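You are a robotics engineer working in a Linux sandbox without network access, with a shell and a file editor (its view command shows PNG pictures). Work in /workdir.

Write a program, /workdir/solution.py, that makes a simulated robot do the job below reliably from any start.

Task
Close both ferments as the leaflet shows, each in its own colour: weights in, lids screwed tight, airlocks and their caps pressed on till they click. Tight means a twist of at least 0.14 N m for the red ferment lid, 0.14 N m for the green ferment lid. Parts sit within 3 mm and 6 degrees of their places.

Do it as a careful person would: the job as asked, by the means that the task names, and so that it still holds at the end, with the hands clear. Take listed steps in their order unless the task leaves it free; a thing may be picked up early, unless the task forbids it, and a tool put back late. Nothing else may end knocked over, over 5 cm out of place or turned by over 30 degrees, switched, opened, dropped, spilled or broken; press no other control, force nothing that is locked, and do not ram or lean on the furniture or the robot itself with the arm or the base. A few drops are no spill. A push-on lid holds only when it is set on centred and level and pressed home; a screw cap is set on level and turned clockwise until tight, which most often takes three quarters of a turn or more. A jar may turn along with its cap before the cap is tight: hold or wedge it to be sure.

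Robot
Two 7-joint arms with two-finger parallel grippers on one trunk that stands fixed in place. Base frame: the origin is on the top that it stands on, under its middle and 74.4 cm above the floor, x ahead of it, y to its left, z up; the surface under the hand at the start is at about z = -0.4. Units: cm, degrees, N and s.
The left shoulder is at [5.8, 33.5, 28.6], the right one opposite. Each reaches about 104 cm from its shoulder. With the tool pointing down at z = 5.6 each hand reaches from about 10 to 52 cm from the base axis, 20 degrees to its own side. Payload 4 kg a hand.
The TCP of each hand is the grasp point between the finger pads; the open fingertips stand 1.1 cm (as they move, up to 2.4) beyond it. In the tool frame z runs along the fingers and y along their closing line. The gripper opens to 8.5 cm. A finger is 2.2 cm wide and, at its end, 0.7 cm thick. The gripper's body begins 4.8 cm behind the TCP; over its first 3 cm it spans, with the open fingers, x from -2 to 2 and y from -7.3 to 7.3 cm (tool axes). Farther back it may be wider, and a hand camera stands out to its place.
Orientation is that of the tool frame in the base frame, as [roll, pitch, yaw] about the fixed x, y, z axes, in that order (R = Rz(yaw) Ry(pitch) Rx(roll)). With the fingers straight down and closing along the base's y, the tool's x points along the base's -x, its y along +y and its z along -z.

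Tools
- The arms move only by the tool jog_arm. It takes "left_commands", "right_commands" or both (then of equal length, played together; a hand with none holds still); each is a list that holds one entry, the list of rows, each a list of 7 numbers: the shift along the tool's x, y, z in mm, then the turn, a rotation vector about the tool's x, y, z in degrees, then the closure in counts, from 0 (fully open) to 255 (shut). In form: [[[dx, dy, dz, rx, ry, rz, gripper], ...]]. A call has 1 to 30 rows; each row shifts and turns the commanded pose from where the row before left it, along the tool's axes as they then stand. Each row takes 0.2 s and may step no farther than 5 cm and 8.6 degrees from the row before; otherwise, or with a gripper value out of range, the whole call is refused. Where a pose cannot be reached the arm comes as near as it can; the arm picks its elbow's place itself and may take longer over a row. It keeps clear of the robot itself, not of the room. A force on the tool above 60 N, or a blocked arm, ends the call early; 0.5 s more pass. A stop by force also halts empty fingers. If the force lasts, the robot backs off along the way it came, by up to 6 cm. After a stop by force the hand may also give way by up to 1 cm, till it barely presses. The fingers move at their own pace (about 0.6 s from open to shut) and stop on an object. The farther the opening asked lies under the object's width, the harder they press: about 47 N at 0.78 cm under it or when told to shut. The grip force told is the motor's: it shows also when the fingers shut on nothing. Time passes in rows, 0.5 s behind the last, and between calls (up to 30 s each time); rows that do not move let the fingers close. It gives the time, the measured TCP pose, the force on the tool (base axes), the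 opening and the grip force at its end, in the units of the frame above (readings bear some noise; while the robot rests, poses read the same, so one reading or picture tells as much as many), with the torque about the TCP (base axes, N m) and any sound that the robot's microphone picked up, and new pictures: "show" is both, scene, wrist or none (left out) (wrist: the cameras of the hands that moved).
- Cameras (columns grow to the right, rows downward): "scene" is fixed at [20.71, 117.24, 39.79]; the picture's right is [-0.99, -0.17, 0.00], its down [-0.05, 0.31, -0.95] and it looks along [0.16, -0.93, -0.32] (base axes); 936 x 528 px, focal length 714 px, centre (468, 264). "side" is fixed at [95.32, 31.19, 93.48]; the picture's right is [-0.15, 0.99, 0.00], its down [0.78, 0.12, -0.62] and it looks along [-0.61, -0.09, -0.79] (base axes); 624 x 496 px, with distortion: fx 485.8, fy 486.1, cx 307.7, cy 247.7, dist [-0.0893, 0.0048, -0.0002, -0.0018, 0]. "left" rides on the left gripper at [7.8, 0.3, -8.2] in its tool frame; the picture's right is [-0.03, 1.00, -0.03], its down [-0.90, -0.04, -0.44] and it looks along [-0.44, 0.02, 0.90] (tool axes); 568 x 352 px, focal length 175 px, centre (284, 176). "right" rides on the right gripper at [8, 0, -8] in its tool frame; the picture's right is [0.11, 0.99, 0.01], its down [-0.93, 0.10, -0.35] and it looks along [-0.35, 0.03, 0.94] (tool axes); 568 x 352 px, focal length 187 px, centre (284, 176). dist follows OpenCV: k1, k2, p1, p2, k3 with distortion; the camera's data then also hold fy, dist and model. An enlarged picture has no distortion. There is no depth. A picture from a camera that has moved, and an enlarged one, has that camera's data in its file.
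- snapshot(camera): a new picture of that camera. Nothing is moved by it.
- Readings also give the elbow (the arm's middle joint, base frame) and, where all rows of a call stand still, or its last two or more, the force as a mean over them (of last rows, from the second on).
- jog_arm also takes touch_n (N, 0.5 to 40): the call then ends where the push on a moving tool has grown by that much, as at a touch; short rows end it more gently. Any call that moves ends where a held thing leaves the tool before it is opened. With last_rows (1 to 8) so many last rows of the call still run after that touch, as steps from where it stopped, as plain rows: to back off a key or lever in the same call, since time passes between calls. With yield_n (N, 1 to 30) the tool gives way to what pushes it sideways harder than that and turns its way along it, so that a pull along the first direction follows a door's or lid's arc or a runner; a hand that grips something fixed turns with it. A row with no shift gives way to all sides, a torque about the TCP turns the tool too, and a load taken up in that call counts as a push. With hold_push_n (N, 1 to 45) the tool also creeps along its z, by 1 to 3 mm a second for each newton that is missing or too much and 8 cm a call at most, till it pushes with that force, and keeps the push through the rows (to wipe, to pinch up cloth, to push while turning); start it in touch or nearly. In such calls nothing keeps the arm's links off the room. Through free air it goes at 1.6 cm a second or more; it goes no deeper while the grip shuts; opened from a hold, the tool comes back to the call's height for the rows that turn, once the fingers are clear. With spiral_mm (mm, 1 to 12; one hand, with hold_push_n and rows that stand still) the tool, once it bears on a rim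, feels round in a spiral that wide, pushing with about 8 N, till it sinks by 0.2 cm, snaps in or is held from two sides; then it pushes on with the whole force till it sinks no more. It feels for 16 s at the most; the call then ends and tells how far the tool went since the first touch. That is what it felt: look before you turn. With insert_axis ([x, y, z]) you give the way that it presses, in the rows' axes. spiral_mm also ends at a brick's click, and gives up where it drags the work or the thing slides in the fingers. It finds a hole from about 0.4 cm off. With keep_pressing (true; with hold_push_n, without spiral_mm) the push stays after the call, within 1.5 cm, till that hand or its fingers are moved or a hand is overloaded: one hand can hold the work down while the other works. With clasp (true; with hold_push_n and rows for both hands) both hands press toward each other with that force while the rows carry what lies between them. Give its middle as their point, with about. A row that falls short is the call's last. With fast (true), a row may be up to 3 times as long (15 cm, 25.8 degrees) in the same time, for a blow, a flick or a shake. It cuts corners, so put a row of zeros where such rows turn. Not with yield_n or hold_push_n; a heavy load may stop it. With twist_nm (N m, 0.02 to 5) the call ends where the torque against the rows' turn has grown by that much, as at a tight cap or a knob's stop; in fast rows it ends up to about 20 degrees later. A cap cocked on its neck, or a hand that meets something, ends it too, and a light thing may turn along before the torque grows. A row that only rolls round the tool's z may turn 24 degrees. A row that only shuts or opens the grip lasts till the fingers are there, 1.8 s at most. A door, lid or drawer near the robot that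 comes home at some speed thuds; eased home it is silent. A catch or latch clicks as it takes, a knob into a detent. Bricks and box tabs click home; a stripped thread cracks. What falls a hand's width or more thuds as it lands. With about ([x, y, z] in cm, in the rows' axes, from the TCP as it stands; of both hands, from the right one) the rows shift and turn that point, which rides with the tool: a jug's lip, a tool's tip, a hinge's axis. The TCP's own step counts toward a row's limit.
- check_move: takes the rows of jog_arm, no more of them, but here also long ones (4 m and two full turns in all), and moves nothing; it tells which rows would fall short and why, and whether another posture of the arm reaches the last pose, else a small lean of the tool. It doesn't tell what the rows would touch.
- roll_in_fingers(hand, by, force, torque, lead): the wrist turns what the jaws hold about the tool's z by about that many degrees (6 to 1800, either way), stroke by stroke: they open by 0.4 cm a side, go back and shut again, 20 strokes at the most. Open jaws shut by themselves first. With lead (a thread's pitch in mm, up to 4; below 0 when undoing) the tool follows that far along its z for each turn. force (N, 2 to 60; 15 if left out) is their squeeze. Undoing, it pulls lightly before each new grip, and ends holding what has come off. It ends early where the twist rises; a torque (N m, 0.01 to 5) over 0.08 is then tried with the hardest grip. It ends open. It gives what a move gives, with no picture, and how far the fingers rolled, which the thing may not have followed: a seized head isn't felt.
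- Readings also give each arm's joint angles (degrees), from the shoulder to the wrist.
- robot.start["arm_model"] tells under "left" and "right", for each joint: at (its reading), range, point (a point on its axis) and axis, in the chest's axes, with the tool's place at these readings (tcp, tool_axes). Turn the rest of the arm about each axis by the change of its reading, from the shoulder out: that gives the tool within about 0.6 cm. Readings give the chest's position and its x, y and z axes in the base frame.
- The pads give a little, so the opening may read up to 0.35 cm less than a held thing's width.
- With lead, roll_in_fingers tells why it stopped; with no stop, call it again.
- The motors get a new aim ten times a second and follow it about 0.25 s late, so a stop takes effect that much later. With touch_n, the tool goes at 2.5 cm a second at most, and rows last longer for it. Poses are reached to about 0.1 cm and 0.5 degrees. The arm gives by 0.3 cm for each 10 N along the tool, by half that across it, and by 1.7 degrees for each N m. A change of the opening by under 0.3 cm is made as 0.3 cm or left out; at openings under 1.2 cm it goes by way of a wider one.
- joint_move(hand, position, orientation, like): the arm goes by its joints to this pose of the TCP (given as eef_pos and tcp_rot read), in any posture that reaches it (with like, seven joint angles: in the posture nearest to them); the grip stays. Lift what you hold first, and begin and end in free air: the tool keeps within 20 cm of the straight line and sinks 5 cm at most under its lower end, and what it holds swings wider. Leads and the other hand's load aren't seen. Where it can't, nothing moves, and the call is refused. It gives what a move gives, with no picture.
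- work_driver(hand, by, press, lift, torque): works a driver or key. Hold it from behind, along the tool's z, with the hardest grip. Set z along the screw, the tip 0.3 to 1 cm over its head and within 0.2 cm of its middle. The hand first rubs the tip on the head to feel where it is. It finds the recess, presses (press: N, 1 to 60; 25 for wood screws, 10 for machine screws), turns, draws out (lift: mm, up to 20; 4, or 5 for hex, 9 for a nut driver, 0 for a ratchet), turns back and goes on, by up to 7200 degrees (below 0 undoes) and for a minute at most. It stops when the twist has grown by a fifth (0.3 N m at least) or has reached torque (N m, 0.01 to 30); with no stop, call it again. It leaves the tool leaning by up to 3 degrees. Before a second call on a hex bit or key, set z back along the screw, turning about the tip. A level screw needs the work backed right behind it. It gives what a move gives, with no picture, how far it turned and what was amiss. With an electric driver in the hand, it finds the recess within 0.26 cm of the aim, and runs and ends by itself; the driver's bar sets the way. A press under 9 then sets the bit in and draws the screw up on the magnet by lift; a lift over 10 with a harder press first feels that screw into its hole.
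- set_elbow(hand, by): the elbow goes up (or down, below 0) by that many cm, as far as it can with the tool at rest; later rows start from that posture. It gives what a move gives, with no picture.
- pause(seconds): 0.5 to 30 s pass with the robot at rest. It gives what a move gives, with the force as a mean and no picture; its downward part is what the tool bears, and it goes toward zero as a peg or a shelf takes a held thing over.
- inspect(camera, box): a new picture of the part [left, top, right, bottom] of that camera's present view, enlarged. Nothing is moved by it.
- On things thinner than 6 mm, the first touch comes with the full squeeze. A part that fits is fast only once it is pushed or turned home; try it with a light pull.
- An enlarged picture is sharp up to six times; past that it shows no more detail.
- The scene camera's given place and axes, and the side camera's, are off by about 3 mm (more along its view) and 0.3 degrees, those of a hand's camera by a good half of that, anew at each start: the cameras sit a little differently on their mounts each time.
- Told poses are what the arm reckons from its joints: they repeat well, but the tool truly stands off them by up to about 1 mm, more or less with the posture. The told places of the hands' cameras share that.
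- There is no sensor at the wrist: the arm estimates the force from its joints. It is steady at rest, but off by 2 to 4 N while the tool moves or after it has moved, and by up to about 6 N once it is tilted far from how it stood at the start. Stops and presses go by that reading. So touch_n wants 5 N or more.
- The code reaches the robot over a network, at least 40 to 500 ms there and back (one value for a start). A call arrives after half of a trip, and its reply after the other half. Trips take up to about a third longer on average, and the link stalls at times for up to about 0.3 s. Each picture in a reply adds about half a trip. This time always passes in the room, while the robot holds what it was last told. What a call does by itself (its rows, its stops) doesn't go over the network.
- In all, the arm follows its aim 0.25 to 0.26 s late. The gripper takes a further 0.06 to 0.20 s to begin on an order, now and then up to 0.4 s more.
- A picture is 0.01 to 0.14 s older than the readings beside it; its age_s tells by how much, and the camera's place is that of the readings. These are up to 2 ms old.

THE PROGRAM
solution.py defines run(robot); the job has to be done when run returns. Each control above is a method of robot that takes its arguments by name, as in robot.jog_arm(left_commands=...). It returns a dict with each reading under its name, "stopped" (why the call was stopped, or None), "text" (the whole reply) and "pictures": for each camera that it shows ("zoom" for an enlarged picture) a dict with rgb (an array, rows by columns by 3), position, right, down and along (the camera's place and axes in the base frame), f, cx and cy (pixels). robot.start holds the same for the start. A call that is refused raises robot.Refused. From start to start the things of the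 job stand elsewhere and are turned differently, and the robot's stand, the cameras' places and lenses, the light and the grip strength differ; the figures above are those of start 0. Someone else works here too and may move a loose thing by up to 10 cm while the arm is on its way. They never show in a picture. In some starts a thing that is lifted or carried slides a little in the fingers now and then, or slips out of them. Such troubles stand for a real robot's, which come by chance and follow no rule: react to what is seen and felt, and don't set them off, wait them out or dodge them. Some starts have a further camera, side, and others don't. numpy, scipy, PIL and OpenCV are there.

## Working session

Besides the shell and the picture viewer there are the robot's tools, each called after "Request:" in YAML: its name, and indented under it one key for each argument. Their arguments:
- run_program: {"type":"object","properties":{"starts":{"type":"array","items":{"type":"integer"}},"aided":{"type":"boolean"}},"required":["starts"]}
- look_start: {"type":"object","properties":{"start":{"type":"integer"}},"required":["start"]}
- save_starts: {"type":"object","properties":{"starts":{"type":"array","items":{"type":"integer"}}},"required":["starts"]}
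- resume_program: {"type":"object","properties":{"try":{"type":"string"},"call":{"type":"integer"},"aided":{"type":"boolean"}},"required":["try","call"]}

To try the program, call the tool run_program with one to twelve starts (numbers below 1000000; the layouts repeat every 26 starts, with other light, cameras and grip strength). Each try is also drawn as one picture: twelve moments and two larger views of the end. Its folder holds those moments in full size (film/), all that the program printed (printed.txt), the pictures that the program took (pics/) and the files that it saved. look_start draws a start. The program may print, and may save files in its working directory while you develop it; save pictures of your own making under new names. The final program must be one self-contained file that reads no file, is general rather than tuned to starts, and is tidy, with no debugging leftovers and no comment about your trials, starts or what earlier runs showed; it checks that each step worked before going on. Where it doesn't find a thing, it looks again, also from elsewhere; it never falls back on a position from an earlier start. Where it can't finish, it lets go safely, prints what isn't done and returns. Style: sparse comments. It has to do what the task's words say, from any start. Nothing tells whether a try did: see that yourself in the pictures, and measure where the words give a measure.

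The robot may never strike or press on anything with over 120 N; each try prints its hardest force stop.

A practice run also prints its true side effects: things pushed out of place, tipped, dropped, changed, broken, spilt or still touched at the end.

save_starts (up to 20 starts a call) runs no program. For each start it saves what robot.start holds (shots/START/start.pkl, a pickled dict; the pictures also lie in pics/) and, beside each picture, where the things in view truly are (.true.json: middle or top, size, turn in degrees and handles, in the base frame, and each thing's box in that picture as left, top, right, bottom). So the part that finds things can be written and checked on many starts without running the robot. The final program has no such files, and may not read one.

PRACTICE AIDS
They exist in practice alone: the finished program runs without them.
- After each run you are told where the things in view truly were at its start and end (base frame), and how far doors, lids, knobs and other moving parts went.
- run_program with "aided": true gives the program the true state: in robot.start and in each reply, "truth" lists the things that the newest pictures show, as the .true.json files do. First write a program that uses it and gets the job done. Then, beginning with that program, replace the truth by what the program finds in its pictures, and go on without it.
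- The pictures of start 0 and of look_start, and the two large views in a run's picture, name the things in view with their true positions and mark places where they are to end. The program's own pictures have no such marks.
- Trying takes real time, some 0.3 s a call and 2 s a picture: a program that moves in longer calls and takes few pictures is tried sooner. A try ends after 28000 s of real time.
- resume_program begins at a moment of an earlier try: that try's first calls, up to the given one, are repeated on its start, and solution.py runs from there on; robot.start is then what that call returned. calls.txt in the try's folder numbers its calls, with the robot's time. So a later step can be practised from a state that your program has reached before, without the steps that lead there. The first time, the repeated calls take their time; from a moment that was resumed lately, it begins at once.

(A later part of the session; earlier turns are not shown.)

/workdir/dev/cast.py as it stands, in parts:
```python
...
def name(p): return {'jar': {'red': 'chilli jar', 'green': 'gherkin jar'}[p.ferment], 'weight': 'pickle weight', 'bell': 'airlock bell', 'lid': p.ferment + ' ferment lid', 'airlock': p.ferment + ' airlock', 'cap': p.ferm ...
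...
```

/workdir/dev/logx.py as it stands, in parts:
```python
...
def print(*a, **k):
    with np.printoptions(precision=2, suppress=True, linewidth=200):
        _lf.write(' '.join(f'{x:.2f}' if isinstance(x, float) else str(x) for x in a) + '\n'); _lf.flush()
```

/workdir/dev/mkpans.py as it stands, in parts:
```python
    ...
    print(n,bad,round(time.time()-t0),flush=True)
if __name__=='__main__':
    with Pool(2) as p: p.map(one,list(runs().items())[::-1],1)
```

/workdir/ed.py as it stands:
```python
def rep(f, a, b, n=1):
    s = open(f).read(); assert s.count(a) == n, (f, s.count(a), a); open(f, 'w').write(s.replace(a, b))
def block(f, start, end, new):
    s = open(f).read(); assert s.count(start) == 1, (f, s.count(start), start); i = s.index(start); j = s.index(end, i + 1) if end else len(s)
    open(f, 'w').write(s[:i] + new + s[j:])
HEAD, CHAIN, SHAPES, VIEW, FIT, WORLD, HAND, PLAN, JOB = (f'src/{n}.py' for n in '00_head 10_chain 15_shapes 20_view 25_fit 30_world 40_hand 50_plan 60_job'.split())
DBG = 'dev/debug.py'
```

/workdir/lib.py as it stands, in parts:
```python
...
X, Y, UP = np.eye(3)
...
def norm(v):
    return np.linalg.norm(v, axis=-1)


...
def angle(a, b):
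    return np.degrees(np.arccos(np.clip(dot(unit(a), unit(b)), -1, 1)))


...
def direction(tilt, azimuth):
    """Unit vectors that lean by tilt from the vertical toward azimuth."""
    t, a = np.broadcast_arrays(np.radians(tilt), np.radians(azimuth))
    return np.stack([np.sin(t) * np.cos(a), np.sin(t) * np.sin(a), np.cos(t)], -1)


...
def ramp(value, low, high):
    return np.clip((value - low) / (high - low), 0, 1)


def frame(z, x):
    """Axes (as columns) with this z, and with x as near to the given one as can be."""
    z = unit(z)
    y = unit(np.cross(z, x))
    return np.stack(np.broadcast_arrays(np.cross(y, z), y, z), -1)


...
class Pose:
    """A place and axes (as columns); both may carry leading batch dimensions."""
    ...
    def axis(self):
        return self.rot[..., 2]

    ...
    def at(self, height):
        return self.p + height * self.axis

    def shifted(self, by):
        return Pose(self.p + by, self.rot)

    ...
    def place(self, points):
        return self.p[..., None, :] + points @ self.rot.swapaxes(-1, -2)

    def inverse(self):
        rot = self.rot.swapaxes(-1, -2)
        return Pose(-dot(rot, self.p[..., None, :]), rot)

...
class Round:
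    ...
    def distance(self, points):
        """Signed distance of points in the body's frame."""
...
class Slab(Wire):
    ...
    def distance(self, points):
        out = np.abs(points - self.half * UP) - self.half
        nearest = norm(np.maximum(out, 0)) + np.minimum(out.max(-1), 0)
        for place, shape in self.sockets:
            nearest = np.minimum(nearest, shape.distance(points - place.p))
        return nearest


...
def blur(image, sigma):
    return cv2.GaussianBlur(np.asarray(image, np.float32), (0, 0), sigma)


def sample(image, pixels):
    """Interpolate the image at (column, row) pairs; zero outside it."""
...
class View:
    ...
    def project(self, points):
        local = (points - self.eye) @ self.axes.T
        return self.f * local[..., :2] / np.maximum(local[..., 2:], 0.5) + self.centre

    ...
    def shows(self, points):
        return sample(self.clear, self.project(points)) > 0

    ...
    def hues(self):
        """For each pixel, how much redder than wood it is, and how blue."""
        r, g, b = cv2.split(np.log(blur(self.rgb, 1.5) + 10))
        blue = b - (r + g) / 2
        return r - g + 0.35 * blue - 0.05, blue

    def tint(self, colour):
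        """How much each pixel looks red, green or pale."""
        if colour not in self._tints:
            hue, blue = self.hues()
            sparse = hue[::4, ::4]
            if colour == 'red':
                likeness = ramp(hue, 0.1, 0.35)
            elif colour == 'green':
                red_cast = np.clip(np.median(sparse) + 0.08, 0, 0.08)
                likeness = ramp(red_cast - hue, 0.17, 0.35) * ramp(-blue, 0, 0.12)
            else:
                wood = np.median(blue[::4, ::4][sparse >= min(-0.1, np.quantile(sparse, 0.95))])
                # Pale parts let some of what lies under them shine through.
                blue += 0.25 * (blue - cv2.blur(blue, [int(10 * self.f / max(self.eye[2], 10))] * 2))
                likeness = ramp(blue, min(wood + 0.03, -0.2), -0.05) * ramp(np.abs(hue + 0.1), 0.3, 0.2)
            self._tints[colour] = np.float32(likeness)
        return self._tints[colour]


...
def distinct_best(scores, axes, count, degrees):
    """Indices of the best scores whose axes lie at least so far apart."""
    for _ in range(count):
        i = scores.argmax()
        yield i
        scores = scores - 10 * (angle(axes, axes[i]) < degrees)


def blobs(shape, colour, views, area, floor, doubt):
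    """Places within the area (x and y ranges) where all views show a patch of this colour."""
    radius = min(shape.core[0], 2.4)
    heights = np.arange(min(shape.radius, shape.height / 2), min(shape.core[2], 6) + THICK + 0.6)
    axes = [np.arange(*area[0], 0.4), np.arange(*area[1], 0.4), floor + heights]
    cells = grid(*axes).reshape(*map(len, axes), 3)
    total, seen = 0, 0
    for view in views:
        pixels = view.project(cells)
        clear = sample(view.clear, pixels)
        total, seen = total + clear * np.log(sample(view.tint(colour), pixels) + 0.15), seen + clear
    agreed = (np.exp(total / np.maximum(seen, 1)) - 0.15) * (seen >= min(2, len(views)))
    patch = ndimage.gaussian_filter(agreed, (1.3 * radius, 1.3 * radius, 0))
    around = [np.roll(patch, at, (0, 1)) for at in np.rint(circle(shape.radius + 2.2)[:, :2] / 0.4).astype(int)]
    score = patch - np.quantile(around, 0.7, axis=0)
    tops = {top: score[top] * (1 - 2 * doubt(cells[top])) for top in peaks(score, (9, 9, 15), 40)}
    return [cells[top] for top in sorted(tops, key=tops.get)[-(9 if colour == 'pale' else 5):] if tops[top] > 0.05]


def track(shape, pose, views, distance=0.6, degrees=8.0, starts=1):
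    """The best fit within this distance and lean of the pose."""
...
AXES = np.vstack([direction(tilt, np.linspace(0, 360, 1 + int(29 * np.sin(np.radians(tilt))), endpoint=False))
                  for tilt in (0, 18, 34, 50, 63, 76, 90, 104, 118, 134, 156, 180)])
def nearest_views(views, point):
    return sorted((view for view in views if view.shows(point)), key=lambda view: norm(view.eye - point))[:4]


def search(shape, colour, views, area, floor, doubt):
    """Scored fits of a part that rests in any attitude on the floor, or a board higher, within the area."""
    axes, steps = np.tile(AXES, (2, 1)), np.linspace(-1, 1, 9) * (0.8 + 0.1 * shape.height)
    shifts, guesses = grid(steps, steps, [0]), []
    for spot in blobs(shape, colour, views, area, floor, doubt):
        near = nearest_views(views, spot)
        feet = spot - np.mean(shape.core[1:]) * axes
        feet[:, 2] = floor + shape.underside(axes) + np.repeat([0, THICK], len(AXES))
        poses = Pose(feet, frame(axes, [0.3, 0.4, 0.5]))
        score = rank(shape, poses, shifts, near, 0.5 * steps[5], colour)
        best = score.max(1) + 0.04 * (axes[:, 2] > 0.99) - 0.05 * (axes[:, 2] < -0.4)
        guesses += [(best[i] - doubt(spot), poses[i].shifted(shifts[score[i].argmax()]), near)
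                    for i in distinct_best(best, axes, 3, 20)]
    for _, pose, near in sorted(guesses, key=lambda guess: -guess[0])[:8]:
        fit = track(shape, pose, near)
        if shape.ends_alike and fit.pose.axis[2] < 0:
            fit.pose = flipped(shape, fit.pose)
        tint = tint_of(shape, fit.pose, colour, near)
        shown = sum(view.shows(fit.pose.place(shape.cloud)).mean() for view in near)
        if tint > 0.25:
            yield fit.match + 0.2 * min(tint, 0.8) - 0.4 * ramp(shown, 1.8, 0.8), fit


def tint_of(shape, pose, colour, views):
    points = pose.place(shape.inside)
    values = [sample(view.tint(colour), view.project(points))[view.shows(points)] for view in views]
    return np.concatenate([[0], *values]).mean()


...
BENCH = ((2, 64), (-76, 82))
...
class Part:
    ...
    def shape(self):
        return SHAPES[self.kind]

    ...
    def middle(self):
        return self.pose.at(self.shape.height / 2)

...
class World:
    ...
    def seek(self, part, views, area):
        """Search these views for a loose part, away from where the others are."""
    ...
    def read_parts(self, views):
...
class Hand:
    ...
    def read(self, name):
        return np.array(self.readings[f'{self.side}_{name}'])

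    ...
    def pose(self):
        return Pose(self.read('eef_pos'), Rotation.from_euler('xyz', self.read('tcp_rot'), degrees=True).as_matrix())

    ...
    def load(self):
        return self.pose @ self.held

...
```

```bash
cd /workdir && cat > dev/huestat.py <<'EOF'
from dev.cast import *
rows={}
if os.path.exists('tmp/huestat.pkl'): rows=pickle.load(open('tmp/huestat.pkl','rb'))
for f in sorted(glob.glob('data/pans/*.pkl')):
    n=int(f.split('/')[-1][:-4])
    if n in rows: continue
    try: w,pans,T=pickle.load(open(f,'rb'))
    except Exception: continue
    H={id(v):v.hues() for v in pans}; out=[]
    for p in w.parts.values():
        ts=[t for t in T if t['name']==name(p)]
        if not p.pose or len(ts)==1+(p.colour=='pale') and min(norm(p.middle-t['centre']) for t in ts)>1.5:
            if ts[0]['tilt']>2: print(n,p,'skip',ts[0]); continue
            p.pose=Pose(np.array(ts[0]['centre'])-p.shape.height/2*UP)
        for v in nearest_views(pans,p.middle):
            h,b=H[id(v)]; P=p.pose.place(p.shape.inside); px=v.project(P)[v.shows(P)]
            if not len(px): continue
            k=[int(10*v.f/max(v.eye[2],10))]*2
            out.append(dict(part=(p.ferment,p.kind),view=[id(u) for u in pans].index(id(v)),hue=sample(h,px),blue=sample(b,px),local=sample(cv2.blur(h,k),px),med=np.median(h[::4,::4]),q=np.quantile(h[::4,::4][v.clear[::4,::4]>0],[.25,.5,.75]),lying=abs(p.pose.axis[2])<.5))
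    rows[n]=out
pickle.dump(rows,open('tmp/huestat.pkl','wb'))
R=[]
for n,out in rows.items():
    g=[o for o in out if o['part']==('green','airlock')]; r=[o for o in out if o['part']==('red','airlock')]
    if not g: continue
    t=np.concatenate([ramp(np.clip(o['med']+.08,0,.08)-o['hue'],.17,.35)*ramp(-o['blue'],0,.12) for o in g]).mean()
    R.append((np.mean([o['med'] for o in g]),n,g[0]['lying'],np.mean([o['hue'].mean() for o in g]),np.mean([o['local'].mean() for o in g]),t,np.mean([o['med'] for o in r]),np.mean([o['hue'].mean() for o in r]),np.concatenate([ramp(o['hue'],.1,.35) for o in r]).mean()))
for r in sorted(R): print('med %.2f start %d lying %d hue %.2f local %.2f tint %.2f | red med %.2f hue %.2f tint %.2f'%r)
EOF
./py dev/huestat.py
```

```text
206 red ferment's jar skip {'name': 'chilli jar', 'centre': [33.2, 13.8, 2.5], 'size': [6.0, 6.0, 11.5], 'yaw': -171.0, 'tilt': 90, 'foot_top_z': [-1.0, 6.1], 'box': [219, 53, 285, 92]}
339 green ferment's airlock skip {'name': 'green airlock', 'centre': [41.1, -42.0, 2.1], 'size': [3.2, 3.2, 8.5], 'yaw': -33.0, 'tilt': 90, 'foot_top_z': [0.5, 3.7], 'box': [21, 138, 64, 157]}
med -0.15 start 310 lying 0 hue -0.34 local -0.13 tint 0.74 | red med -0.13 hue 0.47 tint 0.95
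med -0.13 start 334 lying 0 hue -0.41 local -0.14 tint 0.88 | red med -0.11 hue 0.40 tint 0.96
med -0.13 start 306 lying 1 hue -0.50 local -0.12 tint 0.97 | red med -0.11 hue 0.51 tint 0.93
med -0.12 start 314 lying 1 hue -0.37 local -0.16 tint 0.78 | red med -0.02 hue 0.54 tint 1.00
med -0.12 start 335 lying 0 hue -0.36 local -0.14 tint 0.75 | red med -0.11 hue 0.56 tint 0.99
med -0.11 start 348 lying 0 hue -0.29 local -0.10 tint 0.57 | red med -0.11 hue 0.57 tint 1.00
med -0.10 start 308 lying 0 hue -0.25 local -0.05 tint 0.44 | red med -0.10 hue 0.54 tint 0.98
med -0.10 start 347 lying 1 hue -0.50 local -0.21 tint 0.91 | red med -0.11 hue 0.50 tint 0.93
med -0.10 start 301 lying 1 hue -0.44 local -0.19 tint 0.91 | red med -0.08 hue 0.46 tint 0.96
med -0.10 start 330 lying 1 hue -0.60 local -0.25 tint 0.99 | red med -0.12 hue 0.55 tint 1.00
med -0.09 start 352 lying 0 hue -0.40 local -0.17 tint 0.85 | red med -0.06 hue 0.38 tint 0.88
med -0.09 start 203 lying 1 hue -0.46 local -0.15 tint 0.96 | red med -0.04 hue 0.42 tint 0.96
med -0.09 start 328 lying 0 hue -0.29 local -0.05 tint 0.54 | red med -0.06 hue 0.73 tint 1.00
med -0.08 start 205 lying 0 hue -0.35 local -0.11 tint 0.70 | red med -0.09 hue 0.46 tint 0.97
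med -0.08 start 326 lying 0 hue -0.43 local -0.19 tint 0.90 | red med -0.07 hue 0.48 tint 0.95
med -0.07 start 321 lying 1 hue -0.47 local -0.17 tint 0.99 | red med -0.09 hue 0.51 tint 0.97
med -0.06 start 340 lying 1 hue -0.36 local -0.10 tint 0.84 | red med 0.00 hue 0.76 tint 1.00
med -0.05 start 331 lying 0 hue -0.22 local -0.04 tint 0.41 | red med -0.05 hue 0.53 tint 1.00
med -0.05 start 337 lying 0 hue -0.40 local -0.08 tint 0.92 | red med -0.06 hue 0.42 tint 0.96
med -0.05 start 312 lying 1 hue -0.42 local -0.16 tint 0.92 | red med -0.04 hue 0.43 tint 0.83
med -0.05 start 317 lying 1 hue -0.35 local -0.09 tint 0.91 | red med -0.05 hue 0.52 tint 1.00
med -0.05 start 318 lying 1 hue -0.36 local -0.13 tint 0.91 | red med -0.06 hue 0.56 tint 1.00
med -0.05 start 338 lying 1 hue -0.43 local -0.17 tint 0.99 | red med -0.06 hue 0.46 tint 0.84
med -0.05 start 333 lying 1 hue -0.53 local -0.14 tint 0.98 | red med -0.07 hue 0.67 tint 0.99
med -0.04 start 201 lying 0 hue -0.40 local -0.14 tint 0.92 | red med -0.06 hue 0.36 tint 0.90
med -0.04 start 309 lying 0 hue -0.30 local -0.08 tint 0.72 | red med 0.00 hue 0.49 tint 0.99
med -0.04 start 315 lying 1 hue -0.57 local -0.13 tint 1.00 | red med -0.05 hue 0.60 tint 1.00
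med -0.03 start 349 lying 1 hue -0.53 local -0.15 tint 1.00 | red med -0.03 hue 0.70 tint 1.00
med -0.03 start 336 lying 0 hue -0.30 local -0.01 tint 0.73 | red med 0.02 hue 0.47 tint 0.98
med -0.02 start 307 lying 1 hue -0.54 local -0.12 tint 0.99 | red med -0.02 hue 0.62 tint 1.00
med -0.02 start 344 lying 1 hue -0.40 local -0.15 tint 0.97 | red med -0.02 hue 0.78 tint 1.00
med -0.02 start 346 lying 0 hue -0.30 local -0.05 tint 0.78 | red med 0.03 hue 0.57 tint 0.99
med -0.02 start 302 lying 0 hue -0.24 local -0.07 tint 0.58 | red med -0.01 hue 0.56 tint 0.92
med -0.01 start 304 lying 1 hue -0.41 local -0.15 tint 0.52 | red med -0.00 hue 0.58 tint 1.00
med -0.01 start 320 lying 0 hue -0.19 local -0.01 tint 0.47 | red med 0.00 hue 0.55 tint 1.00
med -0.01 start 300 lying 0 hue -0.25 local -0.04 tint 0.61 | red med 0.01 hue 0.70 tint 1.00
med -0.01 start 313 lying 1 hue -0.47 local -0.09 tint 1.00 | red med 0.01 hue 0.41 tint 0.86
med -0.00 start 332 lying 1 hue -0.52 local -0.09 tint 0.80 | red med -0.01 hue 0.45 tint 0.94
med -0.00 start 341 lying 1 hue -0.46 local -0.09 tint 1.00 | red med -0.00 hue 0.50 tint 0.99
med -0.00 start 221 lying 0 hue -0.49 local -0.14 tint 0.99 | red med -0.02 hue 0.51 tint 0.99
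med 0.01 start 325 lying 0 hue -0.21 local 0.02 tint 0.60 | red med 0.01 hue 0.65 tint 1.00
med 0.01 start 342 lying 0 hue -0.32 local -0.04 tint 0.88 | red med 0.02 hue 0.67 tint 0.97
med 0.01 start 322 lying 0 hue -0.28 local -0.06 tint 0.78 | red med 0.01 hue 0.54 tint 0.98
med 0.01 start 329 lying 1 hue -0.41 local -0.03 tint 1.00 | red med 0.02 hue 0.68 tint 1.00
med 0.01 start 311 lying 0 hue -0.36 local -0.07 tint 0.92 | red med -0.01 hue 0.54 tint 1.00
med 0.04 start 351 lying 0 hue -0.23 local -0.00 tint 0.61 | red med 0.01 hue 0.53 tint 0.99
med 0.04 start 202 lying 1 hue -0.47 local -0.11 tint 0.96 | red med 0.03 hue 0.54 tint 1.00
med 0.04 start 204 lying 0 hue -0.43 local -0.06 tint 0.95 | red med 0.01 hue 0.39 tint 0.91
med 0.04 start 303 lying 1 hue -0.41 local 0.02 tint 1.00 | red med 0.08 hue 0.59 tint 1.00
med 0.05 start 323 lying 1 hue -0.36 local -0.04 tint 0.95 | red med 0.06 hue 0.60 tint 1.00
med 0.06 start 343 lying 1 hue -0.37 local -0.02 tint 0.97 | red med 0.02 hue 0.64 tint 1.00
med 0.07 start 327 lying 1 hue -0.40 local 0.00 tint 0.94 | red med 0.05 hue 0.70 tint 1.00
med 0.08 start 305 lying 0 hue -0.26 local -0.04 tint 0.72 | red med 0.05 hue 0.54 tint 1.00
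med 0.08 start 319 lying 0 hue -0.25 local 0.03 tint 0.65 | red med 0.06 hue 0.69 tint 1.00
med 0.08 start 200 lying 1 hue -0.52 local -0.13 tint 0.98 | red med 0.09 hue 0.63 tint 1.00
med 0.09 start 350 lying 1 hue -0.43 local 0.01 tint 1.00 | red med 0.12 hue 0.70 tint 1.00
med 0.10 start 345 lying 0 hue -0.08 local 0.11 tint 0.19 | red med 0.10 hue 0.69 tint 1.00
med 0.12 start 206 lying 0 hue -0.20 local 0.07 tint 0.55 | red med 0.15 hue 0.65 tint 1.00
med 0.13 start 324 lying 1 hue -0.37 local 0.04 tint 0.99 | red med 0.15 hue 0.73 tint 1.00
med 0.17 start 316 lying 0 hue -0.23 local -0.02 tint 0.65 | red med 0.10 hue 0.61 tint 0.99
```

```bash
cd /workdir && cat > dev/miss.py <<'EOF'
from dev.cast import *
ims=[]
for n,fer,kind in eval(sys.argv[1]):
    w,pans,T=pickle.load(open(f'data/pans/{n}.pkl','rb')); p=w.parts[fer,kind]; S=p.shape
    t=[t for t in T if t['name']==name(p)]; t=max(t,key=lambda t:min(norm(q.middle-t['centre']) for q in w.parts.values() if q.pose)); c=np.array(t['centre'])
    near=nearest_views(pans,c)
    axes=[UP] if t['tilt']<2 else direction(t['tilt'],np.arange(0,360,20))
    f=max(track(S,Pose(c-a*S.height/2,frame(a,[.3,.4,.5])),near,.6,10) for a in axes)
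    print(n,p,t,'found',p.pose and (p.middle,p.pose.axis),'true fit',round(f.match,2),'tint',[round(float(tint_of(S,f.pose,p.colour,[v])),2) for v in near],'med',[round(float(np.median(v.hues()[0])),2) for v in near])
    print('  blobs',np.array(blobs(S,p.colour,pans,BENCH,w.table,lambda p:0)).round().tolist())
    row=[]
    for v in (near*3)[:3]:
        q=v.project(c).astype(int); sl=np.s_[max(q[1]-150,0):q[1]+150,max(q[0]-150,0):q[0]+150]
        row+=[cv2.resize(np.uint8(np.clip(v.rgb[sl],0,255))[...,::-1],(230,230)),cv2.resize(cv2.cvtColor(np.uint8(255*v.tint(p.colour)[sl]),cv2.COLOR_GRAY2BGR),(230,230))]
    ims.append(np.hstack(row))
cv2.imwrite('tmp/a.png',np.vstack(ims))
EOF
./py dev/miss.py "[(339,'green','airlock'),(311,'green','jar'),(206,'red','jar')]"; grep -v '\[\]' tmp/mkpans.txt; wc -l tmp/mkpans.txt
```

```text
339 green ferment's airlock {'name': 'green airlock', 'centre': [41.1, -42.0, 2.1], 'size': [3.2, 3.2, 8.5], 'yaw': -33.0, 'tilt': 90, 'foot_top_z': [0.5, 3.7], 'box': [21, 138, 64, 157]} found None true fit 0.59 tint [0.49, 0.67, 0.67] med [0.0, 0.01, 0.0]
  blobs [[28.0, -44.0, 6.0], [43.0, 20.0, 6.0], [42.0, 32.0, 5.0], [31.0, -34.0, 2.0], [38.0, -53.0, 7.0]]
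311 green ferment's jar {'name': 'gherkin jar', 'centre': [29.0, -49.5, 6.5], 'size': [6.0, 6.0, 11.5], 'yaw': -94.0, 'tilt': 0, 'foot_top_z': [0.7, 12.2]} found (array([ 28.91, -51.2 ,   6.89]), array([-0.  , -0.81,  0.59])) true fit 0.56 tint [0.91, 0.92, 0.93] med [0.0, 0.02, 0.02]
  blobs [[46.0, 30.0, 6.0], [29.0, -41.0, 7.0], [20.0, -40.0, 3.0], [22.0, -30.0, 3.0], [28.0, -50.0, 7.0]]
206 red ferment's jar {'name': 'chilli jar', 'centre': [33.2, 13.8, 2.5], 'size': [6.0, 6.0, 11.5], 'yaw': -171.0, 'tilt': 90, 'foot_top_z': [-1.0, 6.1], 'box': [219, 53, 285, 92]} found (array([32.86, 16.76,  2.39]), array([-0.17,  0.99, -0.03])) true fit 0.59 tint [0.69, 0.61, 0.68, 0.68] med [0.16, 0.15, 0.12, 0.16]
  blobs [[50.0, 29.0, 5.0], [49.0, 40.0, 7.0], [12.0, 21.0, 3.0], [17.0, 44.0, 3.0], [28.0, 44.0, 3.0]]
345 ['green airlock None'] 55
339 ['green airlock None'] 60
311 ['green jar [ 29. -51.   7.]'] 70
206 ['red jar [33. 17.  2.]'] 59
62 tmp/mkpans.txt
```

View /workdir/tmp/a.png

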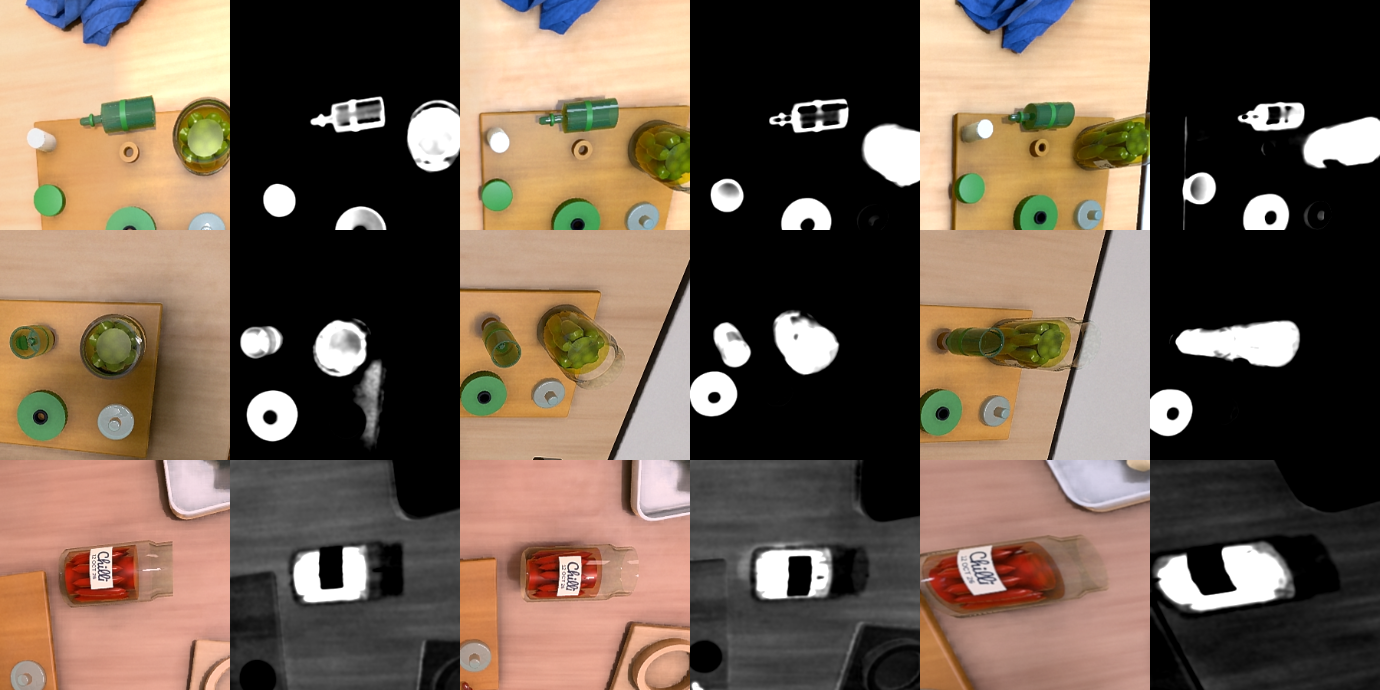

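```bash
cd /workdir && cat > dev/greenvar.py <<'EOF'
from dev.cast import *
import lib, inspect
from multiprocessing import Pool
cv2.setNumThreads(1)
src=inspect.getsource(lib.blobs); i=src.index('    return [cells[top]')
exec(src[:i].replace('def blobs','def blobs2')+'    return [(cells[t],tops[t]) for t in sorted(tops,key=tops.get)[::-1]]\n',vars(lib))
def loc(v,h): return cv2.blur(h,[int(10*v.f/max(v.eye[2],10))]*2)
VAR={'now':lambda v,h,b,m: ramp(np.clip(m+.08,0,.08)-h,.17,.35)*ramp(-b,0,.12),
     'A':lambda v,h,b,m: ramp(np.clip(m+.08,0,.15)-h,.17,.35)*ramp(-b-h/2,.1,.22),
     'B':lambda v,h,b,m: ramp(np.clip(m+.08,0,.08)-h+.4*np.clip(loc(v,h)-h,0,.3),.17,.35)*ramp(-b-h/2,.1,.22),
     'C':lambda v,h,b,m: ramp(np.clip(m+.08,0,.12)-h-.1*np.clip(b+.25,-.5,0),.17,.35)*ramp(-b-h/2,.12,.24)}
def one(f):
    n=int(f.split('/')[-1][:-4]); w,pans,T=pickle.load(open(f,'rb')); H=[v.hues() for v in pans]; out={}
    for k,fn in VAR.items():
        for v,(h,b) in zip(pans,H): v._tints['green']=np.float32(fn(v,h,b,np.median(h[::4,::4])))
        done=[]
        for kind in ('lid','cap','jar','airlock'):
            p=w.parts['green',kind]; ts=[t for t in T if t['name']==name(p)]; c=np.array(ts[0]['centre']) if ts else p.middle
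            def doubt(place):
                taken=any(o.shape.distance(o.pose.inverse().place(place[None]))[0]<.1 for o in done)
                return taken+.015*max(min(norm((place-s.p)[:2]) for s in [w.stand,*w.boards])-20,0)
            B=lib.blobs2(p.shape,'green',pans,BENCH,w.table,doubt)
            hit=[(i,s,norm((q-c)[:2])) for i,(q,s) in enumerate(B) if norm((q-c)[:2])<3.2] or [(40,0,0)]
            ok=p.pose and norm(p.middle-c)<1.5; pose=p.pose if ok else Pose(c-p.shape.height/2*UP)
            out[k,kind]=(*hit[0],tint_of(p.shape,pose,'green',nearest_views(pans,c))); done+=[p]*bool(p.pose)
    return n,out
if __name__=='__main__':
    with Pool(2) as p: R=dict(p.map(one,sorted(glob.glob('data/pans/*.pkl')),1))
    pickle.dump(R,open('tmp/greenvar.pkl','wb'))
    for kind in ('lid','cap','jar','airlock'):
        for k in VAR:
            a=np.array([o[k,kind] for o in R.values()]); N=np.array(list(R))
            print(kind,k,'ranks',np.bincount(np.minimum(a[:,0],6).astype(int)),'score',np.sort(a[:,1])[:4],'tint',np.sort(a[:,3])[:4],'off %.2f'%a[:,2].mean(),N[a[:,0]>=4])
EOF
while pgrep -f mkpans >/dev/null; do sleep 5; done; grep -v '\[\]' tmp/mkpans.txt; wc -l tmp/mkpans.txt; time ./py dev/greenvar.py
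```

```text
Still running in the background as job /tmp/bash_jobs.1000/ff28993a1f6b (pid 23467).
```

```bash
cd /workdir && cat /tmp/bash_jobs.1000/ff28993a1f6b/stdout /tmp/bash_jobs.1000/ff28993a1f6b/stderr; md5sum solution.py
```

```text
345 ['green airlock None'] 55
339 ['green airlock None'] 60
311 ['green jar [ 29. -51.   7.]'] 70
206 ['red jar [33. 17.  2.]'] 59
87 tmp/mkpans.txt
lid now ranks [59 19  7  2] score [0.44 0.45 0.46 0.51] tint [0.66 0.69 0.73 0.77] off 0.49 []
lid A ranks [65 20  2] score [0.66 0.67 0.69 0.7 ] tint [0.93 0.96 0.96 0.96] off 0.39 []
lid B ranks [60 25  2] score [0.66 0.7  0.7  0.7 ] tint [0.96 0.96 0.96 0.96] off 0.41 []
lid C ranks [54 27  6] score [0.63 0.66 0.67 0.68] tint [0.94 0.95 0.95 0.96] off 0.41 []
cap now ranks [86  1] score [0.55 0.63 0.65 0.73] tint [0.63 0.76 0.81 0.85] off 0.23 []
cap A ranks [87] score [0.8  0.81 0.82 0.82] tint [0.94 0.95 0.97 0.97] off 0.23 []
cap B ranks [87] score [0.81 0.82 0.82 0.82] tint [0.94 0.95 0.97 0.97] off 0.23 []
cap C ranks [87] score [0.79 0.81 0.81 0.81] tint [0.92 0.93 0.95 0.96] off 0.24 []
jar now ranks [67  9  9  2] score [0.4  0.49 0.54 0.57] tint [0.4  0.63 0.63 0.66] off 0.59 []
jar A ranks [70  9  7  1] score [0.5  0.54 0.57 0.59] tint [0.64 0.66 0.66 0.67] off 0.59 []
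jar B ranks [78  5  4] score [0.53 0.59 0.6  0.61] tint [0.64 0.67 0.73 0.74] off 0.52 []
jar C ranks [74  7  6] score [0.52 0.58 0.59 0.61] tint [0.65 0.71 0.72 0.72] off 0.61 []
airlock now ranks [67  3 11  3  1  2] score [0.11 0.32 0.37 0.41] tint [0.18 0.4  0.43 0.46] off 1.11 [308 331 345]
airlock A ranks [72  3  7  2  1  2] score [0.24 0.32 0.37 0.48] tint [0.34 0.4  0.43 0.46] off 1.24 [308 331 345]
airlock B ranks [81  1  4  0  0  1] score [0.27 0.52 0.56 0.61] tint [0.36 0.6  0.61 0.67] off 1.26 [345]
airlock C ranks [77  3  5  2] score [0.27 0.42 0.48 0.53] tint [0.38 0.51 0.56 0.56] off 1.12 []

real	1m46.836s
user	3m18.401s
sys	0m9.459s
fa57a036392a147e0a714921f50fff4e  solution.py
```

```bash
cd /workdir && python3 - <<'EOF'
s=open('dev/greenvar.py').read(); i=s.index('VAR={'); j=s.index('def one')
s=s[:i]+'''VAR={'D':lambda v,h,b,m: ramp(np.clip(m+.08,0,.12)-h+.4*np.clip(loc(v,h)-h,0,.3),.17,.35)*ramp(-b-h/2,.12,.24),
     'E':lambda v,h,b,m: ramp(np.clip(m+.08,0,.12)-h-.1*b+.4*np.clip(loc(v,h)-h,0,.3),.21,.39)*ramp(-b-h/2,.12,.24),
     'F':lambda v,h,b,m: ramp(np.clip(m+.08,0,.14)-h-.15*b,.2,.38)*ramp(-b-h/2,.12,.24),
     'G':lambda v,h,b,m: ramp(np.clip(m+.08,0,.12)-h-.12*b,.19,.37)*ramp(-b-h/2,.12,.24)}
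'''+s[j:]
open('dev/greenvar.py','w').write(s)
EOF
time ./py dev/greenvar.py
```

```text
lid D ranks [57 26  4] score [0.64 0.69 0.69 0.69] tint [0.95 0.95 0.96 0.96] off 0.41 []
lid E ranks [43 34 10] score [0.64 0.67 0.68 0.69] tint [0.95 0.95 0.96 0.96] off 0.44 []
lid F ranks [37 34 14  2] score [0.56 0.63 0.65 0.66] tint [0.94 0.95 0.95 0.96] off 0.47 []
lid G ranks [42 32 12  1] score [0.59 0.63 0.67 0.67] tint [0.95 0.95 0.95 0.96] off 0.45 []
cap D ranks [87] score [0.79 0.82 0.82 0.82] tint [0.92 0.93 0.95 0.96] off 0.23 []
cap E ranks [87] score [0.79 0.81 0.82 0.82] tint [0.92 0.93 0.95 0.96] off 0.24 []
cap F ranks [87] score [0.73 0.76 0.77 0.78] tint [0.92 0.93 0.95 0.96] off 0.25 []
cap G ranks [87] score [0.77 0.78 0.79 0.79] tint [0.92 0.93 0.95 0.96] off 0.25 []
jar D ranks [80  3  4] score [0.54 0.59 0.6  0.63] tint [0.67 0.73 0.74 0.75] off 0.53 []
jar E ranks [80  3  4] score [0.54 0.59 0.6  0.63] tint [0.68 0.73 0.74 0.76] off 0.59 []
jar F ranks [78  3  5  1] score [0.54 0.58 0.6  0.62] tint [0.67 0.72 0.73 0.75] off 0.62 []
jar G ranks [77  4  6] score [0.54 0.58 0.6  0.62] tint [0.67 0.72 0.73 0.74] off 0.61 []
airlock D ranks [81  2  3  1] score [0.38 0.52 0.56 0.61] tint [0.48 0.6  0.61 0.67] off 1.24 []
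airlock E ranks [84  2  0  1] score [0.45 0.59 0.62 0.63] tint [0.57 0.69 0.69 0.69] off 1.16 []
airlock F ranks [83  1  2  1] score [0.43 0.53 0.57 0.58] tint [0.57 0.63 0.65 0.68] off 1.15 []
airlock G ranks [81  3  2  1] score [0.34 0.5  0.55 0.56] tint [0.49 0.61 0.62 0.65] off 1.16 []
real	1m50.537s
user	3m26.866s
sys	0m7.126s
```

```bash
cd /workdir && cat > tmp/e.py <<'EOF'
from ed import *
rep(VIEW, '''                red_cast = np.clip(np.median(sparse) + 0.08, 0, 0.08)
                likeness = ramp(red_cast - hue, 0.17, 0.35) * ramp(-blue, 0, 0.12)
''', '''                red_cast = np.clip(np.median(sparse) + 0.08, 0, 0.14)
                likeness = ramp(red_cast - hue - 0.15 * blue, 0.2, 0.38) * ramp(-blue - hue / 2, 0.12, 0.24)
''')
EOF
./e; cat > dev/regr.py <<'EOF'
from dev.cast import *
from multiprocessing import Pool
cv2.setNumThreads(1)
def one(f):
    n=int(f.split('/')[-1][:-4]); w,pans,T=pickle.load(open(f,'rb')); old={p:p.pose and p.middle for p in w.parts.values()}
    for p in w.parts.values(): p.fitted=p.colour not in sys.argv[1:]
    w.read_parts(pans); bad=[]
    for p in w.parts.values():
        if p.fitted: continue
        ts=[t['centre'] for t in T if t['name']==name(p)]
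        if len(ts)<1+(p.colour=='pale'): ts.append(old[p])
        if not p.pose or min(norm(p.middle-t) for t in ts)>1: bad.append(f"{p.ferment} {p.kind} {p.pose and p.middle.round(1)} true {ts} old {old[p]}")
    print(n,bad,flush=True)
if __name__=='__main__':
    with Pool(2) as p: p.map(one,sorted(glob.glob('data/pans/*.pkl'))[::-1],1)
EOF
time ./py dev/regr.py green > tmp/regr.txt; wc -l tmp/regr.txt; grep -v '\[\]$' tmp/regr.txt
```

```text
unused: [] long: [] lines 2008
Still running in the background as job /tmp/bash_jobs.1000/210182dbcf18 (pid 24043).
```

```bash
cd /workdir && cat /tmp/bash_jobs.1000/210182dbcf18/stdout /tmp/bash_jobs.1000/210182dbcf18/stderr
```

```text
unused: [] long: [] lines 2008
87 tmp/regr.txt
337 ['green jar [ 29.  -51.2   6.8] true [[29.0, -49.6, 6.5]] old [ 29.1  -49.58   6.25]']
311 ['green jar [ 28.9 -51.2   6.9] true [[29.0, -49.5, 6.5]] old [ 28.91 -51.2    6.89]']
302 ['green jar [ 40.7 -50.1   4.3] true [[40.7, -50.2, 6.3]] old [ 40.65 -50.19   6.11]']

real	14m36.865s
user	28m22.486s
sys	0m6.174s
```

```bash
cd /workdir && cat > dev/why2.py <<'EOF'
from dev.cast import *
import lib
_t=lib.track
def tr(shape,pose,views,*a,**k):
    f=_t(shape,pose,views,*a,**k); print('   ',pose.at(shape.height/2),round(angle(pose.axis,UP)),'->',f.pose.at(shape.height/2),round(angle(f.pose.axis,UP)),round(f.match,2),len(views)); return f
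lib.track=tr
for n in (337,311,302):
    w,pans,T=pickle.load(open(f'data/pans/{n}.pkl','rb')); p=w.parts['green','jar']; print(n,[t['centre'] for t in T if t['name']==name(p)],w.table)
    for q in w.parts.values():
        if q.kind in('airlock','bell'): q.pose=None
    print(np.array(blobs(p.shape,'green',pans,BENCH,w.table,lambda p:0)).round(1).tolist())
    w.seek(p,pans,BENCH)
EOF
./py dev/why2.py
```

```text
337 [[29.0, -49.6, 6.5]] -0.41434519720715074
[[45.6, 30.0, 5.6], [28.8, -40.8, 5.6], [28.8, -49.2, 6.6], [22.0, -29.6, 2.6], [20.0, -40.8, 2.6]]
    [ 29.29 -49.2    5.34] 0 -> [ 29.08 -49.43   5.01] 5 0.38 3
    [ 29.29 -49.69   5.34] 180 -> [ 29.1  -49.42   5.11] 174 0.39 3
    [ 28.71 -51.44   6.55] 50 -> [ 28.94 -51.29   6.75] 52 0.23 3
    [ 29.03 -40.75   7.09] 18 -> [ 29.61 -41.29   6.54] 20 0.17 3
    [29.75 19.16  5.86] 34 -> [29.81 18.81  5.93] 27 0.35 3
    [ 28.7  -40.64   7.09] 18 -> [ 28.38 -40.81   7.17] 16 0.19 3
    [ 29.29 -40.8    5.34] 180 -> [ 29.99 -41.47   4.88] 171 0.2 3
    [29.83 18.41  2.59] 90 -> [29.83 17.76  2.76] 89 0.24 3
    [ 28.94 -51.29   6.75] 52 -> [ 29.03 -51.24   6.78] 54 0.27 3
311 [[29.0, -49.5, 6.5]] -0.4162583820528671
[[45.6, 30.4, 5.6], [28.8, -40.8, 6.6], [20.0, -40.8, 2.6], [21.6, -29.6, 2.6], [28.4, -49.6, 6.6]]
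    [ 29.37 -49.11   5.33] 0 -> [ 28.96 -49.46   4.78] 4 0.4 3
    [ 29.37 -49.6    5.33] 180 -> [ 29.22 -49.21   5.76] 176 0.4 3
    [ 28.8  -51.35   6.55] 50 -> [ 28.92 -51.21   6.86] 54 0.29 3
    [29.75 19.65  5.86] 34 -> [29.56 18.89  5.79] 27 0.3 3
    [ 28.89 -40.81   7.09] 18 -> [ 29.48 -40.73   6.84] 24 0.17 3
    [29.82 20.05  5.84] 63 -> [29.93 20.    5.8 ] 54 0.28 3
    [29.34 18.41  2.58] 90 -> [29.72 17.81  2.66] 88 0.2 3
    [ 28.8  -40.8    5.33] 180 -> [ 28.53 -41.56   4.94] 175 0.17 3
    [ 28.92 -51.21   6.86] 54 -> [ 28.91 -51.2    6.89] 54 0.29 3
302 [[40.7, -50.2, 6.3]] -0.8324937062484432
[[2.0, 68.4, 6.2], [3.6, 81.6, 6.2], [32.4, -31.2, 2.2], [31.6, -41.2, 2.2], [40.8, -50.4, 6.2]]
    [ 40.8  -49.91   4.92] 0 -> [ 40.69 -50.     4.4 ] 3 0.37 3
    [ 40.31 -50.4    4.92] 180 -> [ 40.54 -50.17   5.56] 177 0.37 3
    [ 40.89 -48.31   4.32] 104 -> [ 40.81 -48.47   4.78] 103 0.25 3
    [ 40.97 -40.49   3.12] 104 -> [ 40.97 -40.58   2.75] 98 0.19 3
    [ 40.63 -41.69   5.44] 34 -> [ 40.75 -42.13   5.07] 38 0.18 3
    [ 32.21 -31.69   2.17] 90 -> [ 32.31 -32.36   1.51] 84 0.29 3
    [ 39.92 -41.77   6.67] 18 -> [ 39.67 -41.13   7.  ] 21 0.16 3
    [50.   19.9   3.37] 90 -> [50.68 19.65  3.24] 89 0.27 4
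    [ 40.69 -50.     4.4 ] 3 -> [ 40.67 -50.07   4.31] 3 0.39 3
```

```bash
cd /workdir && cat > tmp/e.py <<'EOF'
from ed import *
rep(FIT, '''        guesses += [(best[i] - doubt(spot), poses[i].shifted(shifts[score[i].argmax()]), near)
                    for i in distinct_best(best, axes, 3, 20)]
    for _, pose, near in sorted(guesses, key=lambda guess: -guess[0])[:8]:
''', '''        chosen = list(distinct_best(best, axes, 3, 20))
        at_other_height = chosen[0] - len(AXES)
        guesses += [(best[i] - doubt(spot), poses[i].shifted(shifts[score[i].argmax()]), near)
                    for i in (*chosen, at_other_height)]
    for _, pose, near in sorted(guesses, key=lambda guess: -guess[0])[:10]:
''')
EOF
./e; ./py dev/why2.py | grep -v "^\[\[" | cut -c1-80; (time ./py dev/regr.py green red pale > tmp/regr.txt) 2> tmp/regr.err &
```

```text
unused: [] long: [] lines 2010
337 [[29.0, -49.6, 6.5]] -0.41434519720715074
    [ 29.29 -49.2    5.34] 0 -> [ 29.08 -49.43   5.01] 5 0.38 3
    [ 29.29 -49.69   6.54] 0 -> [ 29.1  -49.58   6.25] 0 0.52 3
    [ 29.29 -49.69   5.34] 180 -> [ 29.1  -49.42   5.11] 174 0.39 3
    [ 28.71 -51.44   6.55] 50 -> [ 28.94 -51.29   6.75] 52 0.23 3
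    [ 29.03 -40.75   7.09] 18 -> [ 29.61 -41.29   6.54] 20 0.17 3
    [29.75 19.16  5.86] 34 -> [29.81 18.81  5.93] 27 0.35 3
    [30.23 19.65  7.06] 34 -> [29.85 19.47  6.49] 27 0.33 3
    [ 29.03 -41.24   5.89] 18 -> [ 29.49 -41.69   6.45] 16 0.18 3
    [ 28.7  -40.64   7.09] 18 -> [ 28.38 -40.81   7.17] 16 0.19 3
    [ 29.29 -40.8    5.34] 180 -> [ 29.99 -41.47   4.88] 171 0.2 3
    [ 29.1  -49.58   6.25] 0 -> [ 29.1  -49.58   6.25] 0 0.52 3
311 [[29.0, -49.5, 6.5]] -0.4162583820528671
    [ 29.37 -49.11   5.33] 0 -> [ 28.96 -49.46   4.78] 4 0.4 3
    [ 29.37 -49.6    6.53] 0 -> [ 29.09 -49.52   6.46] 0 0.56 3
    [ 29.37 -49.6    5.33] 180 -> [ 29.22 -49.21   5.76] 176 0.4 3
    [ 28.8  -51.35   6.55] 50 -> [ 28.92 -51.21   6.86] 54 0.29 3
    [29.75 19.65  5.86] 34 -> [29.56 18.89  5.79] 27 0.3 3
    [29.75 19.65  7.06] 34 -> [29.74 19.53  6.59] 27 0.3 3
    [ 28.89 -40.81   7.09] 18 -> [ 29.48 -40.73   6.84] 24 0.17 3
    [29.82 20.05  5.84] 63 -> [29.93 20.    5.8 ] 54 0.28 3
    [29.34 18.41  2.58] 90 -> [29.72 17.81  2.66] 88 0.2 3
    [ 28.8  -40.8    5.33] 180 -> [ 28.53 -41.56   4.94] 175 0.17 3
    [ 29.09 -49.52   6.46] 0 -> [ 29.08 -49.53   6.45] 0 0.56 3
302 [[40.7, -50.2, 6.3]] -0.8324937062484432
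    [ 40.8  -49.91   4.92] 0 -> [ 40.69 -50.     4.4 ] 3 0.37 3
    [ 40.8  -50.4    6.12] 0 -> [ 40.65 -50.18   6.12] 0 0.53 3
    [ 40.31 -50.4    4.92] 180 -> [ 40.54 -50.17   5.56] 177 0.37 3
    [ 40.89 -48.31   4.32] 104 -> [ 40.81 -48.47   4.78] 103 0.25 3
    [ 40.97 -40.49   3.12] 104 -> [ 40.97 -40.58   2.75] 98 0.19 3
    [ 40.63 -41.69   5.44] 34 -> [ 40.75 -42.13   5.07] 38 0.18 3
    [ 32.21 -31.69   2.17] 90 -> [ 32.31 -32.36   1.51] 84 0.29 3
    [ 39.92 -41.77   6.67] 18 -> [ 39.67 -41.13   7.  ] 21 0.16 3
    [50.   19.9   3.37] 90 -> [50.68 19.65  3.24] 89 0.27 4
    [ 33.4  -31.2    5.47] 18 -> [ 33.08 -31.39   5.78] 30 0.1 3
    [ 40.65 -50.18   6.12] 0 -> [ 40.65 -50.19   6.11] 1 0.53 3
```

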